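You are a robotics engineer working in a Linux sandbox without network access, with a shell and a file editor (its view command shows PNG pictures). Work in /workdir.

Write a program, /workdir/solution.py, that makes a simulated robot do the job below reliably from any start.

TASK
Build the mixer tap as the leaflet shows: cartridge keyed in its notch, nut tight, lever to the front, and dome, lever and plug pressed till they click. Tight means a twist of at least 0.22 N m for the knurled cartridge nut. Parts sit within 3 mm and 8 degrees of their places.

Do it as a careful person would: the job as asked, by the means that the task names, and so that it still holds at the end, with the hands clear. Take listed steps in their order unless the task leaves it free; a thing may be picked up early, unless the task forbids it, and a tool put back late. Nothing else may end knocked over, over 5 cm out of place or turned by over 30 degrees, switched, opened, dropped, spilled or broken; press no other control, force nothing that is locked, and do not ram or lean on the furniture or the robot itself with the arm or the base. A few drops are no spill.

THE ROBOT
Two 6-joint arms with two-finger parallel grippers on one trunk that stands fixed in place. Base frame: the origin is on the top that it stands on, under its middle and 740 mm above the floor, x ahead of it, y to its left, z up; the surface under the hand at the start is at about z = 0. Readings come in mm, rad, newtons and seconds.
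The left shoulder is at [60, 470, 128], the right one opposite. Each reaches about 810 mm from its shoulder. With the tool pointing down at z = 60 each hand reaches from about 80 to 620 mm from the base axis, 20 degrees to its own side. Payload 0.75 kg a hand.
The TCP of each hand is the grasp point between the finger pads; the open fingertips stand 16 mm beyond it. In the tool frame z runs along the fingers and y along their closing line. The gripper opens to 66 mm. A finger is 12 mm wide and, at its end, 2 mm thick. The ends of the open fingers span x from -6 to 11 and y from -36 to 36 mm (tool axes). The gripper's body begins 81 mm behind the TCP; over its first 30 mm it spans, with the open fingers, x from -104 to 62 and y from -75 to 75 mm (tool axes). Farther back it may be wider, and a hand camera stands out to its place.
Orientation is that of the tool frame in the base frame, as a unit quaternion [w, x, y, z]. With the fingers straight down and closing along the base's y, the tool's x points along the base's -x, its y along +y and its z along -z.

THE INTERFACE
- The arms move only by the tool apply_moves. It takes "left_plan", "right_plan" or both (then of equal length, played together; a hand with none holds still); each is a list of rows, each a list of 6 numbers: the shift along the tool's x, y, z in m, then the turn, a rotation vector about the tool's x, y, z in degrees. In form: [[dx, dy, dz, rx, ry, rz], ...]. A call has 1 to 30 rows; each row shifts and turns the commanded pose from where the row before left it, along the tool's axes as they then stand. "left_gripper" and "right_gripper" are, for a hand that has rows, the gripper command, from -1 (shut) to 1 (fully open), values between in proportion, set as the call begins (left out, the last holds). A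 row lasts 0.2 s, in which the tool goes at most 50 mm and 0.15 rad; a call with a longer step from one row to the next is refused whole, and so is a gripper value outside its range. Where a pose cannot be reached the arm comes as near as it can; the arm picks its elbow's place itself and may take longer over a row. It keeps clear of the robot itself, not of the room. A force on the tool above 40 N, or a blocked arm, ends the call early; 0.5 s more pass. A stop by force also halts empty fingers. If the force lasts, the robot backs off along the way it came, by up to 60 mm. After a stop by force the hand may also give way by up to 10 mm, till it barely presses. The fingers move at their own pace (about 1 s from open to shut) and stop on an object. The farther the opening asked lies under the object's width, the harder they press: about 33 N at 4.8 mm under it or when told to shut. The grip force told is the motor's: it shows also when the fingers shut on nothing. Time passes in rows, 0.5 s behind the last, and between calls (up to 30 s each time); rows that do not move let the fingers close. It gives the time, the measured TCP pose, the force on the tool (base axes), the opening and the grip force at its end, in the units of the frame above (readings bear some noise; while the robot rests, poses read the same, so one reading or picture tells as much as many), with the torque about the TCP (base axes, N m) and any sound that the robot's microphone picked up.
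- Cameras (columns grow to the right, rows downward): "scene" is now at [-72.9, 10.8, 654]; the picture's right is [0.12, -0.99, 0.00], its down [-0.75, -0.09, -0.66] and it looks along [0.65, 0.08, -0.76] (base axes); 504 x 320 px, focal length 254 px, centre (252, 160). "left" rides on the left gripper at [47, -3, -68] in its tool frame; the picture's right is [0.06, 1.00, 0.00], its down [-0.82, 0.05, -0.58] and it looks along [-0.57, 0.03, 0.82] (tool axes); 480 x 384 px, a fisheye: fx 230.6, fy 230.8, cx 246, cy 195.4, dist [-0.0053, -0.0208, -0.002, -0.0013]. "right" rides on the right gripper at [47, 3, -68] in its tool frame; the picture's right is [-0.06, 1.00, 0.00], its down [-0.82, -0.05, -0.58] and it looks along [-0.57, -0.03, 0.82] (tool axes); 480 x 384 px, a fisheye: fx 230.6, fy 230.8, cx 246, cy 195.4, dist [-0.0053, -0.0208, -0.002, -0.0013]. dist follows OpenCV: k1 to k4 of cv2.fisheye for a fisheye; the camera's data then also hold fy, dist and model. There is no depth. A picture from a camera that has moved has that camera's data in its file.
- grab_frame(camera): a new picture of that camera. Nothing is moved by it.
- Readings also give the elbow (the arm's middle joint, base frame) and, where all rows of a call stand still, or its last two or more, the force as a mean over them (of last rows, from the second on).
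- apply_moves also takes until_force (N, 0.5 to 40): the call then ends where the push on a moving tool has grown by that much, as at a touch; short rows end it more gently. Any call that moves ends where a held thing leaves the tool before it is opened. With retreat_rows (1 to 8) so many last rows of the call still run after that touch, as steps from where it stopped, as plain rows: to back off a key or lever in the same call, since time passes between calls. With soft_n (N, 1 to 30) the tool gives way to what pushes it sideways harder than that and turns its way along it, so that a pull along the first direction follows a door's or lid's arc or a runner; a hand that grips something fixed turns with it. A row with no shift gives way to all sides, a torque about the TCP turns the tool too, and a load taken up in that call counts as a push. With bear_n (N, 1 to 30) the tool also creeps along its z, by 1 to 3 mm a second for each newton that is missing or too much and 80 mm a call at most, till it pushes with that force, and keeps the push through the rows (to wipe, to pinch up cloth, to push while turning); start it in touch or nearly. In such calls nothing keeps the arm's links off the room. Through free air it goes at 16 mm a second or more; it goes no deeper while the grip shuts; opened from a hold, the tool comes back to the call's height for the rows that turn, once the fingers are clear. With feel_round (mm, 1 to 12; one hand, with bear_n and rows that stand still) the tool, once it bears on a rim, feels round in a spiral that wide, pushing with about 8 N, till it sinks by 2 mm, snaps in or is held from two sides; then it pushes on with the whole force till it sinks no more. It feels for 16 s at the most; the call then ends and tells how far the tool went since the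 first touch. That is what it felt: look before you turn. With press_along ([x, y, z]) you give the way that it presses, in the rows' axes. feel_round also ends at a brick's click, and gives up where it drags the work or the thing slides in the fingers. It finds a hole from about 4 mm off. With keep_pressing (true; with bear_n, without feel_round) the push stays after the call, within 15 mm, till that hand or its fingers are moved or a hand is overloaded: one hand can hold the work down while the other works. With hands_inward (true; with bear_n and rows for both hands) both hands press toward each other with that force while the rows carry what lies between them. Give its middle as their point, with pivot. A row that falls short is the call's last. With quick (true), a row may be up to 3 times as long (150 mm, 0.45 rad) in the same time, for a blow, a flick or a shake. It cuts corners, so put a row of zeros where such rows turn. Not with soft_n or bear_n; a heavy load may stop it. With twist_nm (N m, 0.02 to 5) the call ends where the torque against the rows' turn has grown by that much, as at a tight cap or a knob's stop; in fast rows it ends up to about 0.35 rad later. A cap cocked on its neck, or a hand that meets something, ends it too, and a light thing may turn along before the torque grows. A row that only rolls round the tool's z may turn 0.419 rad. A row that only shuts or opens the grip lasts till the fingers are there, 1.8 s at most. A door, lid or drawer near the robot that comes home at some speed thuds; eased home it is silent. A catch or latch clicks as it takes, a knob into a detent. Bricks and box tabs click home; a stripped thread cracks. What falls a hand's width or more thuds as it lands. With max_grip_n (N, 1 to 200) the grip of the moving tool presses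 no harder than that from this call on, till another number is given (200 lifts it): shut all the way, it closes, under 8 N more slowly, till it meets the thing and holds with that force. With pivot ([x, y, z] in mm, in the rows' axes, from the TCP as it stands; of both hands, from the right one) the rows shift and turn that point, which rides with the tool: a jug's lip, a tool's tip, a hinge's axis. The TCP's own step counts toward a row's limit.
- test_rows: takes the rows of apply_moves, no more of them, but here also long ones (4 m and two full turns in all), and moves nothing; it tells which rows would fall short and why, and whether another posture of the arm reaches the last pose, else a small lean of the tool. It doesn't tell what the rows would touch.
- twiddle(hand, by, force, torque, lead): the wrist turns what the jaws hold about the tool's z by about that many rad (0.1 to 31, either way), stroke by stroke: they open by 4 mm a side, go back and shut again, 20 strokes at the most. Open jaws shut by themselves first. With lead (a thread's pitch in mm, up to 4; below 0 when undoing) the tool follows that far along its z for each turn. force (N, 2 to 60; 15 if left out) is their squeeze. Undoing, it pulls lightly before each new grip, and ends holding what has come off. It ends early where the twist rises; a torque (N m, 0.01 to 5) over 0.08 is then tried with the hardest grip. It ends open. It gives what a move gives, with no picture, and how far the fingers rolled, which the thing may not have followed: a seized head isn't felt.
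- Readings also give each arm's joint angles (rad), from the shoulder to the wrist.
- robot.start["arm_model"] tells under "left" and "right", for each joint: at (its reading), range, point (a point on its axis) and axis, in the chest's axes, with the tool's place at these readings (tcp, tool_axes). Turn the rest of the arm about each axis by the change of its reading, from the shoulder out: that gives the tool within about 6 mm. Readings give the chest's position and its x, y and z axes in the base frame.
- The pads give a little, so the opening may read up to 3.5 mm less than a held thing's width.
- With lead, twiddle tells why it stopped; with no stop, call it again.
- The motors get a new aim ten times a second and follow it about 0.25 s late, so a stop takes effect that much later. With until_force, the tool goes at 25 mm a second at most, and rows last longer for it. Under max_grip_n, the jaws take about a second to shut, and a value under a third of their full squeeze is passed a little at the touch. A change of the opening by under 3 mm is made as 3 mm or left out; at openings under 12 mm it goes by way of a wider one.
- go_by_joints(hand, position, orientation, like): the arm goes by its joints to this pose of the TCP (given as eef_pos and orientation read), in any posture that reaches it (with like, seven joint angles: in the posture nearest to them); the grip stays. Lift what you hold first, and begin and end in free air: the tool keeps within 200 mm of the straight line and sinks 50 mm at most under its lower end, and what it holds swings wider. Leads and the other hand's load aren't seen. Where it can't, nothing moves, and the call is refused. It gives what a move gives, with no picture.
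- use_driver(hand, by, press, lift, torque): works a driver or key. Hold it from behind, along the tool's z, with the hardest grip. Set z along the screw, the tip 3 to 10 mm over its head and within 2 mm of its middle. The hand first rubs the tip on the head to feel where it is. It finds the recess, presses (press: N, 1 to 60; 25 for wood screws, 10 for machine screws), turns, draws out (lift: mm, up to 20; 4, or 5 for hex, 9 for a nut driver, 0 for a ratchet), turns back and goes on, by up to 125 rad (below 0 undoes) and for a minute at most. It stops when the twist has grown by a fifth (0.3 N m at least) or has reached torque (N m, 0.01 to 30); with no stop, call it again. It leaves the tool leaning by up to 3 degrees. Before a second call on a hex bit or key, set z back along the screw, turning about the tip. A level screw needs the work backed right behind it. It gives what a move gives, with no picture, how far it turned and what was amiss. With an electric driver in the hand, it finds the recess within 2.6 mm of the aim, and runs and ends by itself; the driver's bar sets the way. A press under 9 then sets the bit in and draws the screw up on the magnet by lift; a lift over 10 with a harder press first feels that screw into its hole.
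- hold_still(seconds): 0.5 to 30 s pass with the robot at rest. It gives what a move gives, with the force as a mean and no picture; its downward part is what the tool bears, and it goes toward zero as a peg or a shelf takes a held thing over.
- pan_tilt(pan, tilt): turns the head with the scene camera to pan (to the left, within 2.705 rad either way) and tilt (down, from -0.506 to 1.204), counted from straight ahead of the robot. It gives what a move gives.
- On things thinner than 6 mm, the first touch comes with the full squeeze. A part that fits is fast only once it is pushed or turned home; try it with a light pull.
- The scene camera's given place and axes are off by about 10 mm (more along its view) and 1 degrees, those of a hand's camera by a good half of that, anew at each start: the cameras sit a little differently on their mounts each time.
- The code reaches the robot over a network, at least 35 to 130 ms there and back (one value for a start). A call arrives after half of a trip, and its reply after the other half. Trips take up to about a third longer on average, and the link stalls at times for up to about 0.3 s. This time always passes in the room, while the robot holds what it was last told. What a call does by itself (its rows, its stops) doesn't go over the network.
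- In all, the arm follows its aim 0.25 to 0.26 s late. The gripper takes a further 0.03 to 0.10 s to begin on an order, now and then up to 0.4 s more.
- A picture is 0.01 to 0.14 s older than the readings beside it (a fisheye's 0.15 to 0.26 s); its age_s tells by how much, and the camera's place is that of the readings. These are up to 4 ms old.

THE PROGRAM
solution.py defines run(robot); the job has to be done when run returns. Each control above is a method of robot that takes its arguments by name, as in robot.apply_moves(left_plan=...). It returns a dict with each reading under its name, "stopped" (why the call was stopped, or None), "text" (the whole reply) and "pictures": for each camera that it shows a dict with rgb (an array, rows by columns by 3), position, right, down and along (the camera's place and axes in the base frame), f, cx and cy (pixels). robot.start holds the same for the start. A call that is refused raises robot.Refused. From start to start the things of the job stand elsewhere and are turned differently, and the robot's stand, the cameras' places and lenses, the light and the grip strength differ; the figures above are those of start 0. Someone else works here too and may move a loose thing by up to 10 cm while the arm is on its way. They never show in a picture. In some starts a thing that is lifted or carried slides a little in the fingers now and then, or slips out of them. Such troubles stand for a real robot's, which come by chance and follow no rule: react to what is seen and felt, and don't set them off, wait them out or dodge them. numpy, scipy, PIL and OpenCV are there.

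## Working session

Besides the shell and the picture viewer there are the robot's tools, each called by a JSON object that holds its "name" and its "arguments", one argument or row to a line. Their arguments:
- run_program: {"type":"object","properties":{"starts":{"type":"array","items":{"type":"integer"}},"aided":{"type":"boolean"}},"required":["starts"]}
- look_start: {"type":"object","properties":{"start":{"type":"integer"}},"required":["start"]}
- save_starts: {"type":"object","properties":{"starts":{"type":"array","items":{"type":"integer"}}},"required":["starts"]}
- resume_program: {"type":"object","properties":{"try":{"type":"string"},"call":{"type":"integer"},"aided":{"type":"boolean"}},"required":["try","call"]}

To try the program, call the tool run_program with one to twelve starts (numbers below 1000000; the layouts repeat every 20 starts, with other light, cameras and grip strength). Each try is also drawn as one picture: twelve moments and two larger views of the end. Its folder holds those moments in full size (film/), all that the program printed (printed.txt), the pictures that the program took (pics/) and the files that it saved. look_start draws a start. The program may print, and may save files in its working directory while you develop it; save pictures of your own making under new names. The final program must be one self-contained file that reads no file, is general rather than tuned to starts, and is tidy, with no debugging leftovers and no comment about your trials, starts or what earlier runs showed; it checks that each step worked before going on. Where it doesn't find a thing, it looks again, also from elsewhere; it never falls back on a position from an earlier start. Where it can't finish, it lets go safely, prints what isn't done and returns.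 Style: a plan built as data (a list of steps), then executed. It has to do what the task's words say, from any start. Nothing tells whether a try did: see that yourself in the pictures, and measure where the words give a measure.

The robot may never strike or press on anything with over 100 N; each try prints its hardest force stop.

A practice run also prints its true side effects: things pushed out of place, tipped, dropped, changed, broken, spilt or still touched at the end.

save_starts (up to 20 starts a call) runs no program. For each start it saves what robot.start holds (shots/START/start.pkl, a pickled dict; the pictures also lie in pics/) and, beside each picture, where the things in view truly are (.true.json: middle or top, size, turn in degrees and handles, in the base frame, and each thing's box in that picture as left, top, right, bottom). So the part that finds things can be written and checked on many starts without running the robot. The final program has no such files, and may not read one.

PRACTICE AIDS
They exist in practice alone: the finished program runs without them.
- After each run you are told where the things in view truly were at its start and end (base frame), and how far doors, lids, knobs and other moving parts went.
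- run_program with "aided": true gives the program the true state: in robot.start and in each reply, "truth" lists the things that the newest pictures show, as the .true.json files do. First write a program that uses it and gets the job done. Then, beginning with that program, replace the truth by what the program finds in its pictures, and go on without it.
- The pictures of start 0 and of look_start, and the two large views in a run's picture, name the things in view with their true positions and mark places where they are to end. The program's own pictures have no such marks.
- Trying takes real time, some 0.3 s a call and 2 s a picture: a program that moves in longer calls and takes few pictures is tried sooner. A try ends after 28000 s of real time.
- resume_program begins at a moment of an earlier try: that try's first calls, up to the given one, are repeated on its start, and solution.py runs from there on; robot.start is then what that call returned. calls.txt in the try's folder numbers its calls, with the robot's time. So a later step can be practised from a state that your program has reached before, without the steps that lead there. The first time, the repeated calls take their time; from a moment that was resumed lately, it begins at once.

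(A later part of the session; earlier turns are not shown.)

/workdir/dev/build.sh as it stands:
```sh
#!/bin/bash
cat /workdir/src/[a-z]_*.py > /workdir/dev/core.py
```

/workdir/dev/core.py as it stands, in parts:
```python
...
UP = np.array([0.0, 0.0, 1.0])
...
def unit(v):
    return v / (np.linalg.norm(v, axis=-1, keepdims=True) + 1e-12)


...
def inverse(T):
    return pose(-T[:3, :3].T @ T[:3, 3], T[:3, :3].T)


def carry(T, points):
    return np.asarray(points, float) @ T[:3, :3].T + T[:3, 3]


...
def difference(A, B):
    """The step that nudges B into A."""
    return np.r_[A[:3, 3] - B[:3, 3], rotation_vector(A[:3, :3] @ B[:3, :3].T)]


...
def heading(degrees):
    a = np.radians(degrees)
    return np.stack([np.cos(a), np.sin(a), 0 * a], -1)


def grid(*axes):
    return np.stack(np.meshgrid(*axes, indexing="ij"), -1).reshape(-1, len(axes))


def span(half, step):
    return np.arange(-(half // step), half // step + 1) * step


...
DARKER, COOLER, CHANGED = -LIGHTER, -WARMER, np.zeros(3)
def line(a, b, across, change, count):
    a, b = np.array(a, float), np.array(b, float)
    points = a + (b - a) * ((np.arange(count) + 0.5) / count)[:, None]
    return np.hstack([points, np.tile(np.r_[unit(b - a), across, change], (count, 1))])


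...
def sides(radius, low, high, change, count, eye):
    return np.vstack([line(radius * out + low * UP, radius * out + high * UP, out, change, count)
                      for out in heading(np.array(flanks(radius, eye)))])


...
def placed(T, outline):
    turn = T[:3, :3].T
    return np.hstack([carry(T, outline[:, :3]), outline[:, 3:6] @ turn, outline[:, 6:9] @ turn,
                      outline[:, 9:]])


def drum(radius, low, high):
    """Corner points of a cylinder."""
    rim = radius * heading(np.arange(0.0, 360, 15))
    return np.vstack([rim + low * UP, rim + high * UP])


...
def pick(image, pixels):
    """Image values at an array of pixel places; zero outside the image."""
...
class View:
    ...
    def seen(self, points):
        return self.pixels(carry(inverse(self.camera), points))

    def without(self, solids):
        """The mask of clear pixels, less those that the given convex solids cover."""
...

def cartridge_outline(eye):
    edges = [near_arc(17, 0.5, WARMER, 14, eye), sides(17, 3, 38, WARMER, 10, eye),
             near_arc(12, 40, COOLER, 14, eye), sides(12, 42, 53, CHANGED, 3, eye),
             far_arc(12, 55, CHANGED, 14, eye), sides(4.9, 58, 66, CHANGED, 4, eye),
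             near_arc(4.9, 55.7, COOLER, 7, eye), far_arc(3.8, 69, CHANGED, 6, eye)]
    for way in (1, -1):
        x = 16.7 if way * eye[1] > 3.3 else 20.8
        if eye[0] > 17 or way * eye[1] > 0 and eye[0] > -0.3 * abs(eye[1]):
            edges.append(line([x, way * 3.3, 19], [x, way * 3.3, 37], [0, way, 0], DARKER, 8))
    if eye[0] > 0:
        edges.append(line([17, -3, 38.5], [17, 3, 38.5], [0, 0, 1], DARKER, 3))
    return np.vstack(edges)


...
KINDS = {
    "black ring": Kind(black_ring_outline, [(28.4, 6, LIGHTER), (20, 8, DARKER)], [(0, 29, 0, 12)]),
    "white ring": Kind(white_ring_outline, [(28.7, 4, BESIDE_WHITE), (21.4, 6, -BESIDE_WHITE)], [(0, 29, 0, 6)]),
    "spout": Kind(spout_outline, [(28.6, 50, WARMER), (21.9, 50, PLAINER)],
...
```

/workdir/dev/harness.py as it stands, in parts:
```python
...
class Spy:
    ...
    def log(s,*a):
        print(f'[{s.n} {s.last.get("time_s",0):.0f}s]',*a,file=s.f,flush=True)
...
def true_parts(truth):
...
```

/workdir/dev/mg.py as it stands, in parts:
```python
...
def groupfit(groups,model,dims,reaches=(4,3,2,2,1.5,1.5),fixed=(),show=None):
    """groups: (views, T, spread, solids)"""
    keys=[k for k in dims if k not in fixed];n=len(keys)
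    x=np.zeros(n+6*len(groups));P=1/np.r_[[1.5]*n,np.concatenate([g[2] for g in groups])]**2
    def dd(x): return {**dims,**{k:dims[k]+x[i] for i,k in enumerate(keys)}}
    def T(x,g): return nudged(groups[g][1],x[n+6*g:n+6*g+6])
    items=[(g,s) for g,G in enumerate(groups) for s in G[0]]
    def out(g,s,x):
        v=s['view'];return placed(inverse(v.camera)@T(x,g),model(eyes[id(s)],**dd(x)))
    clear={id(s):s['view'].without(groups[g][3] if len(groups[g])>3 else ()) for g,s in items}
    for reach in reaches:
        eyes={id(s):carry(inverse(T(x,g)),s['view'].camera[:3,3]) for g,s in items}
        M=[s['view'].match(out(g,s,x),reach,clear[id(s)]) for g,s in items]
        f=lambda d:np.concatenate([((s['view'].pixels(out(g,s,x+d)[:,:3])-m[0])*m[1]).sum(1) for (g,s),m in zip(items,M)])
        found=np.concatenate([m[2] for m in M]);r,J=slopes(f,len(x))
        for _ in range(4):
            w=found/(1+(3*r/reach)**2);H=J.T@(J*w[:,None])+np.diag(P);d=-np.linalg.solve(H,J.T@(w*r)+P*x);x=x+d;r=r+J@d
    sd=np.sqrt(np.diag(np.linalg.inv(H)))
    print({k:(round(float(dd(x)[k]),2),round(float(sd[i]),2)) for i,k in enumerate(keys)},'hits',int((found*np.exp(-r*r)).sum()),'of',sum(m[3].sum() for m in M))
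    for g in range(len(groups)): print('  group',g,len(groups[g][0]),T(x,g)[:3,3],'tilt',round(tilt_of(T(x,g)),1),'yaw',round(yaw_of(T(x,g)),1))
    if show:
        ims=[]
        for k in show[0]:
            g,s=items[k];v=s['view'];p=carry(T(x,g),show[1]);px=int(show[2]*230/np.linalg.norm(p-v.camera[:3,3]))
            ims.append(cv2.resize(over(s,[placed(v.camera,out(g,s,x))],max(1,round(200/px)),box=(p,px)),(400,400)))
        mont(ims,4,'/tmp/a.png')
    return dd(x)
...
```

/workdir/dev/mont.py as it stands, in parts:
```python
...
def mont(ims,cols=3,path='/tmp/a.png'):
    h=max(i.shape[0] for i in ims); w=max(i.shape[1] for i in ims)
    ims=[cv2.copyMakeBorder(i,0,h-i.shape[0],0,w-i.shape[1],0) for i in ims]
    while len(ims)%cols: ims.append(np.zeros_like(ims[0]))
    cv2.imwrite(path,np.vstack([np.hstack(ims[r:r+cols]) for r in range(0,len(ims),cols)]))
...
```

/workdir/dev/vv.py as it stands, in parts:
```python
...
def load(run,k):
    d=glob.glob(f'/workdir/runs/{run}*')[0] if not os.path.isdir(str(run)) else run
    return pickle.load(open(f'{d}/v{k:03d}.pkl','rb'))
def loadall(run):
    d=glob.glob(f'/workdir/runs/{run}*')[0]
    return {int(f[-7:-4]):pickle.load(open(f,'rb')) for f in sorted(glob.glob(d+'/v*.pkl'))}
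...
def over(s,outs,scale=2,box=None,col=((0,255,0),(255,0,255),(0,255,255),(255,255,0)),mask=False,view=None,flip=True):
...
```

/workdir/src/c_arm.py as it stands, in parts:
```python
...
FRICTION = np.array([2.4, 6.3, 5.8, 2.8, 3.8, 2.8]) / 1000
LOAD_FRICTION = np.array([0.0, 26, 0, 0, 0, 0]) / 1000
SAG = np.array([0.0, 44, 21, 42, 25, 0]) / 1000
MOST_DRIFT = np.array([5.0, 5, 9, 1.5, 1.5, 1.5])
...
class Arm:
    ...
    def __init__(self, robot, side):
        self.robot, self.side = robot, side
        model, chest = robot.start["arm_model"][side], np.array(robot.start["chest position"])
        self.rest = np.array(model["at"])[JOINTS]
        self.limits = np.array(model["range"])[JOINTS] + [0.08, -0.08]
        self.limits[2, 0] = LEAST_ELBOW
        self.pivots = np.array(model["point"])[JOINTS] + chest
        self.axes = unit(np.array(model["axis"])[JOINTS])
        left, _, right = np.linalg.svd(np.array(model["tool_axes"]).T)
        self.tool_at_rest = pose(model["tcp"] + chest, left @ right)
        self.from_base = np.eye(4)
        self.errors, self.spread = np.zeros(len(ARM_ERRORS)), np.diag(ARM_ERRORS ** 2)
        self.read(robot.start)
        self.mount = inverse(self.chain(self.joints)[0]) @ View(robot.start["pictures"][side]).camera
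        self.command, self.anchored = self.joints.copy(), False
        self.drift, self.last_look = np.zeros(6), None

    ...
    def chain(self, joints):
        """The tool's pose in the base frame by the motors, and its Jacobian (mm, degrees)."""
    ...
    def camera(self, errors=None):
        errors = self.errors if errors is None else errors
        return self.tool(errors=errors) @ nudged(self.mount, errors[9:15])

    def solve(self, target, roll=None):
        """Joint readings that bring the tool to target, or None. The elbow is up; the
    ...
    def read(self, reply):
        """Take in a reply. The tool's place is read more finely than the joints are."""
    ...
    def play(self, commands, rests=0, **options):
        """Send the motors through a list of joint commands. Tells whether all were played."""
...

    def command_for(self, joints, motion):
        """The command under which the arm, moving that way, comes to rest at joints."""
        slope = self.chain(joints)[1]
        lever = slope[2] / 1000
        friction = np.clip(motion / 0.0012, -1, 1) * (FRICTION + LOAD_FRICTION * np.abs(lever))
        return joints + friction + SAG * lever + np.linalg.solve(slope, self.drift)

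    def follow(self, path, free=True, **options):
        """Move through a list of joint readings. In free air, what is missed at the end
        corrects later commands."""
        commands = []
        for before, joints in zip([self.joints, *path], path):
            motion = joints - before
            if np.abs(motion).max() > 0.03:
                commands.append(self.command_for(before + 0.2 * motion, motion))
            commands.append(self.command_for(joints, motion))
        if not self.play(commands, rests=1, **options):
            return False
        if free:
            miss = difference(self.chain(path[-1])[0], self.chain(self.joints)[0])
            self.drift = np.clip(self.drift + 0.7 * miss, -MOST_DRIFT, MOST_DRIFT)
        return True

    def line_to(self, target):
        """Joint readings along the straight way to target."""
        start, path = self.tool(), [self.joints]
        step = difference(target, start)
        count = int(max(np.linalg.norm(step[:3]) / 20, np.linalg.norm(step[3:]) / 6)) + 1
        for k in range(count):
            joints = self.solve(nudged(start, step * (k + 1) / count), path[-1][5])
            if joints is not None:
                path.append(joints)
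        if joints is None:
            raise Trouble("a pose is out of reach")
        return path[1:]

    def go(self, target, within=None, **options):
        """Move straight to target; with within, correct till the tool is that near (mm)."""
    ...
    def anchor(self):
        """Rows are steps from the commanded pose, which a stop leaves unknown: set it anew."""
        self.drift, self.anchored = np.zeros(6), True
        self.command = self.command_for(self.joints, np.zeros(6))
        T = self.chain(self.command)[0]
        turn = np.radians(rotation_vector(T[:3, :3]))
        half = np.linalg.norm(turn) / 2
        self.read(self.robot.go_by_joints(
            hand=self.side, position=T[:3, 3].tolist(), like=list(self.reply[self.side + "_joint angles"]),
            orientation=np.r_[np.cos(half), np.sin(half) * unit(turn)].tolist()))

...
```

```bash
cd /workdir; python3 - <<'EOF'
s=open('src/c_arm.py').read()
a=s.index('    def command_for(');b=s.index('    def line_to(')
s=s[:a]+'''    def command_for(self, joints, motion):
        """The command under which the arm, moving that way, comes to rest at joints."""
        slope = self.chain(joints)[1]
        lever = slope[2] / 1000
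        self.drive = np.clip(motion / 0.0012 + 0.7 * self.drive * (LOAD_FRICTION > 0), -1, 1)
        friction = self.drive * (FRICTION + LOAD_FRICTION * np.abs(lever))
        return joints + friction + SAG * lever + np.linalg.solve(slope, self.drift)

    def spare_shoulder(self, joints):
        """The shoulder is imprecise when it reverses: let the others make up for a small step."""
        step = joints[1] - self.joints[1]
        if abs(step) > 0.006 or step * self.drive[1] > 0:
            return joints
        slope = self.chain(joints)[1] * np.array([[1, 1, 1, 0.5, 0.5, 0.5]]).T
        others = np.linalg.lstsq(np.delete(slope, 1, 1), slope[:, 1] * step, rcond=None)[0]
        return joints + np.insert(others, 1, -step)

    def follow(self, path, free=True, **options):
        """Move through a list of joint readings. In free air, what is missed at the end
        corrects the next commands."""
        if len(path) == 1:
            path = [self.spare_shoulder(path[0])]
        goal, commands = self.chain(path[-1])[0], []
        self.drift *= 0.4 + 0.6 * np.exp(-np.linalg.norm(goal[:3, 3] - self.chain(self.joints)[0][:3, 3]) / 60)
        for before, joints in zip([self.joints, *path], path):
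            motion = joints - before
            if np.abs(motion).max() > 0.03:
                commands.append(self.command_for(before + 0.2 * motion, motion))
            commands.append(self.command_for(joints, motion))
        if not self.play(commands, rests=1, **options):
            return False
        if free:
            miss = difference(goal, self.chain(self.joints)[0])
            self.drift = np.clip(self.drift + 0.7 * miss, -MOST_DRIFT, MOST_DRIFT)
        return True

'''+s[b:]
s=s.replace("self.drift, self.last_look = np.zeros(6), None","self.drift, self.drive, self.last_look = np.zeros(6), np.zeros(6), None")
s=s.replace("self.drift, self.anchored = np.zeros(6), True","self.drift, self.drive, self.anchored = np.zeros(6), np.zeros(6), True")
open('src/c_arm.py','w').write(s)
EOF
cat > dev/shape.py <<'EOF'
from core import *
Bar = namedtuple("Bar", "start end width height square")


class Shape:
    """A part's form: a profile of (radius, height) corners, listed anticlockwise and turned
    about z, and straight bars in the plane y = 0."""

    def __init__(self, profile, bars=()):
        self.profile, self.bars = np.array(profile, float), bars
        self.radius, self.height = self.profile.max(0)
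        self.filled = np.zeros((400, 200), np.uint8)
        cv2.fillPoly(self.filled, [np.round(4 * self.profile + [0, 20]).astype(np.int32)], 1)
        self.filled = cv2.erode(self.filled, np.ones((3, 3)))
        following = np.roll(self.profile, -1, 0)
        normals = unit((following - self.profile) @ [[0, -1], [1, 0]])
        rims, faces = [], []
        for index, (corner, end, before, after) in enumerate(zip(self.profile, following, np.roll(normals, 1, 0), normals)):
            if corner[0] > 0 and before @ after < 0.97:
                out = heading(np.arange(0.0, 360, 10 if corner[0] > 15 else 15))
                rims.append([[r * o + z * UP for r, z in (corner, before, after)] for o in out])
            count = int(np.ceil((np.linalg.norm(end - corner) - 3) / 14))
            for middle in np.linspace(corner, end, 2 * count + 1)[1::2]:
                if middle[0] > 0:
                    faces.append([[*(middle[0] * o + middle[1] * UP), *(after[0] * o + after[1] * UP), index] for o in heading(np.arange(0.0, 360, 20))])
        self.rims, self.faces = np.vstack(rims), np.vstack(faces)
        self.walls = [((a[0] + b[0]) / 2, a[1], b[1]) for a, b, normal in zip(self.profile, following, normals)
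                      if normal[0] > 0.99 and b[1] - a[1] > 4]

    def holds(self, points):
        rows = np.clip(4 * points[..., 2] + 20.5, 0, 399).astype(int)
        columns = np.minimum(4 * np.hypot(points[..., 0], points[..., 1]) + 0.5, 199).astype(int)
        inside = self.filled[rows, columns] > 0
        for bar in self.bars:
            along, offset = np.subtract(bar.end, bar.start), points[..., ::2] - bar.start
            inside |= (np.abs(offset @ along / (along @ along) - 0.5) < 0.5) & (
                (points[..., 1] / bar.width) ** 2 + (offset @ unit(along[::-1] * [-1, 1]) / bar.height) ** 2 < 0.85)
        return inside

    def in_sight(self, points, eye):
        steps = np.r_[1.5:30:1.5, 30:170:4][:, None]
        return ~self.holds(points[:, None] + unit(eye - points)[:, None] * steps).any(1)

    def outline(self, eye, change=CHANGED):
        points, before, after = self.rims.transpose(1, 0, 2)
        facing = np.array([(normal * unit(eye - points)).sum(1) > 0.05 for normal in (before, after)])
        outer = (facing[0] != facing[1]) & (((before + after) * points)[:, :2].sum(1) > 0)
        edges = [np.hstack([points, unit(np.cross(UP, points)), unit(before + after), np.outer(outer, change)])[facing.any(0)]]
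        edges += [sides(radius, low + 1, high - 1, change, int(high - low) // 5 + 1, eye) for radius, low, high in self.walls]
        for bar in self.bars:
            a, b = (np.array([x, 0, z]) for x, z in (bar.start, bar.end))
            axes = np.array([[0, bar.width, 0], bar.height * unit(np.cross(b - a, [0, 1, 0]))])
            across = unit(np.cross(b - a, eye - a))
            reach = (np.sign if bar.square else unit)(axes @ across) @ axes
            edges += [line(a + way * reach, b + way * reach, way * across, change, int(np.linalg.norm(b - a) / 6) + 3) for way in (1, -1)]
        edges = np.vstack(edges)
        return edges[self.in_sight(edges[:, :3], eye)]

    def surface(self, eye):
        faces = self.faces[(self.faces[:, 3:6] * unit(eye - self.faces[:, :3])).sum(1) > 0.3]
        return faces[self.in_sight(faces[:, :3], eye)]


SHAPES = {
    "black ring": Shape([(22.25, 0), (28.5, 0), (28.5, 12), (22.25, 12)]),
    "white ring": Shape([(21.9, 0), (28.4, 0), (28.4, 6), (21.9, 6)]),
    "spout": Shape([(21.9, 0), (28.6, 0), (28.6, 50), (21.9, 50)],
                   [Bar((30, 24.1), (146, 68.5), 10.2, 10.2, False), Bar((158.4, 53), (158.4, 85), 11.7, 11.7, False)]),
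    "cartridge": Shape([(0, 0.3), (17, 0.3), (17, 40), (12, 40), (12, 55), (4.9, 55), (4.9, 69), (0, 69)],
                       [Bar((18.7, 17), (18.7, 38.5), 3.3, 2.1, True)]),
    "nut": Shape([(21.5, 0), (24.45, 0), (24.7, 18.9), (12.5, 19.2), (12.5, 16), (21.5, 16)]),
    "dome": Shape([(26, 0), (28.8, 0), (29.05, 36), (26, 42), (13.3, 46.1), (13.3, 40), (26, 38)]),
    "lever": Shape([(6, 0), (20.3, 0), (20.7, 24.8), (7.3, 26), (7.3, 17), (0, 17), (0, 14), (6, 14)],
                   [Bar((22, 18.7), (94, 35.3), 7.6, 3, True)]),
    "plug": Shape([(0, 0), (5.8, 0), (6.2, 6.7), (8.85, 6.7), (8.85, 12.5), (7, 14.6), (0, 14.6)]),
}
EOF
bash dev/build.sh; cd dev; cat > sets.py <<'EOF'
from vv import *
from harness import true_parts
def survey_sets():
    out={}
    for st in (3,4,6,11,12,16,17,19):
        S=loadall(f'029_start{st}');out[st]=(list(S.values()),true_parts(pickle.load(open(f'/workdir/runs/029_start{st}/truth.pkl','rb'))))
    return out
EOF
cat > /tmp/s.py <<'EOF'
import sys; sys.path.insert(0,'/workdir/dev')
from sets import *
from shape import *
import time
A=survey_sets();stat={}
def tones(v):
    L=np.log(v.rgb+6);P=grid(np.arange(-60.,180,12),span(280,12),[12]);u=v.seen(P);ok=pick(v.clear,u)>.99
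    L=L-np.median(pick(L,u)[ok],0)
    return np.dstack([L.mean(2),L[...,0]-L[...,2],L[...,1]-(L[...,0]+L[...,2])/2]).astype(np.float32)
for st,(S,TP) in A.items():
    for s in S:
        v=s['view'];t=tones(v);clear=v.without([drum(22,24,125)])
        for n,T in TP:
            eye=carry(inverse(T),v.camera[:3,3])
            if np.linalg.norm(eye)>380: continue
            F=SHAPES[n].surface(eye);u=v.seen(carry(T,F[:,:3]));ok=pick(clear,u)>.99;c=pick(t,u)
            for i in np.unique(F[:,6]): stat.setdefault((n,int(i)),[]).extend(c[ok&(F[:,6]==i)])
        P=grid(np.arange(-60.,180,6),span(280,6),[12]);P=P[[min(np.linalg.norm(p[:2]-T[:2,3]) for n,T in TP)>60 and np.hypot(*p[:2])>110 for p in P]][::5];u=v.seen(P);stat.setdefault(('wood',0),[]).extend(pick(t,u)[pick(clear,u)>.99])
        P=np.array([(x,y,0) for x in(-130,-100,205) for y in range(-280,280,20)]);u=v.seen(P);stat.setdefault(('table',0),[]).extend(pick(t,u)[pick(clear,u)>.99])
for k,c in sorted(stat.items()):
    if len(c)>30: print(k,len(c),*np.percentile(c,[10,50,90],axis=0).T)
t=time.time()
for _ in range(100): SHAPES['spout'].outline(np.array([100,100,200.]))
print((time.time()-t)*10,'ms')
S,TP=A[17];ims=[]
for k in (3,5,7,10):
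    s=S[k];ims.append(over(s,[placed(T,SHAPES[n].outline(carry(inverse(T),s['view'].camera[:3,3]))) for n,T in TP],2,box=[0,0,480,250]))
mont(ims,2,'/tmp/a.png')
EOF
python3 /tmp/s.py
```

```text
('black ring', 1) 77 [-1.61 -1.42 -0.99] [0.19 0.31 0.48] [0.01 0.04 0.09]
('black ring', 2) 721 [-0.97 -0.61  0.03] [-0.31 -0.22 -0.12] [-0.05 -0.03 -0.01]
('black ring', 3) 133 [-2.64 -2.19 -1.55] [0.18 0.46 0.7 ] [-0.11  0.    0.07]
('cartridge', 1) 280 [-1.11 -0.73 -0.34] [-1.5  -0.98 -0.29] [-0.07  0.    0.15]
('cartridge', 2) 546 [-0.85 -0.26  0.07] [-1.29 -0.81 -0.38] [-0.05 -0.02  0.07]
('cartridge', 3) 105 [-0.07  0.11  0.3 ] [-0.34 -0.23 -0.14] [-0.04 -0.01  0.  ]
('cartridge', 4) 588 [0.02 0.23 0.35] [-0.29 -0.2  -0.13] [-0.04 -0.01  0.01]
('cartridge', 5) 76 [-0.85 -0.49 -0.07] [0.17 0.82 1.5 ] [0.08 0.26 0.53]
('cartridge', 6) 569 [-0.53  0.09  0.3 ] [-0.1   0.11  0.92] [-0.01  0.03  0.3 ]
('dome', 1) 246 [-0.59 -0.24 -0.03] [0.03 0.17 0.34] [0.01 0.04 0.07]
('dome', 2) 462 [-0.42 -0.11  0.06] [-0.22 -0.02  0.14] [-0.03  0.    0.03]
('dome', 3) 870 [-0.27  0.02  0.36] [-0.3  -0.22 -0.16] [-0.04 -0.02 -0.  ]
('dome', 4) 169 [-1.11 -0.78 -0.39] [-0.05  0.13  0.33] [-0.    0.03  0.06]
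('dome', 6) 142 [-1.31 -0.92 -0.38] [-0.04  0.24  0.45] [-0.01  0.05  0.1 ]
('lever', 1) 645 [-0.36 -0.12  0.02] [-0.05  0.09  0.23] [-0.    0.03  0.06]
('lever', 2) 1118 [-0.26 -0.1   0.39] [-0.35 -0.21 -0.15] [-0.04 -0.02 -0.  ]
('lever', 3) 381 [-0.88 -0.52  0.  ] [-0.31 -0.22 -0.16] [-0.04 -0.02  0.  ]
('lever', 4) 513 [-0.88 -0.51 -0.19] [-0.29 -0.2  -0.15] [-0.04 -0.02  0.  ]
('nut', 1) 56 [-1.05 -0.79 -0.53] [1.09 1.47 1.91] [0.32 0.49 0.67]
('nut', 2) 576 [-0.42 -0.19  0.24] [-0.07  0.57  0.95] [0.   0.17 0.32]
('nut', 3) 93 [-0.98 -0.62 -0.44] [0.28 0.69 0.94] [0.02 0.18 0.29]
('plug', 3) 74 [-1.89 -1.19 -0.42] [0.62 1.01 1.62] [-0.27 -0.16 -0.09]
('plug', 5) 720 [-0.34 -0.27 -0.05] [0.22 0.58 0.75] [-0.36 -0.29 -0.19]
('spout', 1) 810 [-0.49 -0.11  0.05] [-0.02  0.09  0.24] [0.   0.03 0.06]
('spout', 2) 819 [-0.35 -0.07  0.11] [-0.29 -0.21 -0.14] [-0.04 -0.02  0.  ]
('spout', 3) 1031 [-1.57 -0.58 -0.21] [0.12 0.38 0.61] [0.02 0.07 0.13]
('table', 0) 4065 [-0.18  0.08  0.25] [-0.31 -0.22 -0.16] [-0.04 -0.02  0.  ]
('white ring', 1) 75 [-0.5  -0.21  0.  ] [-0.14 -0.06  0.02] [-0.02 -0.    0.01]
('white ring', 2) 1365 [0.1  0.27 0.4 ] [-0.31 -0.22 -0.17] [-0.04 -0.02  0.  ]
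('white ring', 3) 302 [-0.88 -0.33  0.01] [-0.16 -0.03  0.14] [-0.02 -0.    0.02]
('wood', 0) 12323 [-0.33  0.06  0.19] [-0.11 -0.02  0.22] [-0.01  0.    0.05]
0.9699296951293945 ms
```

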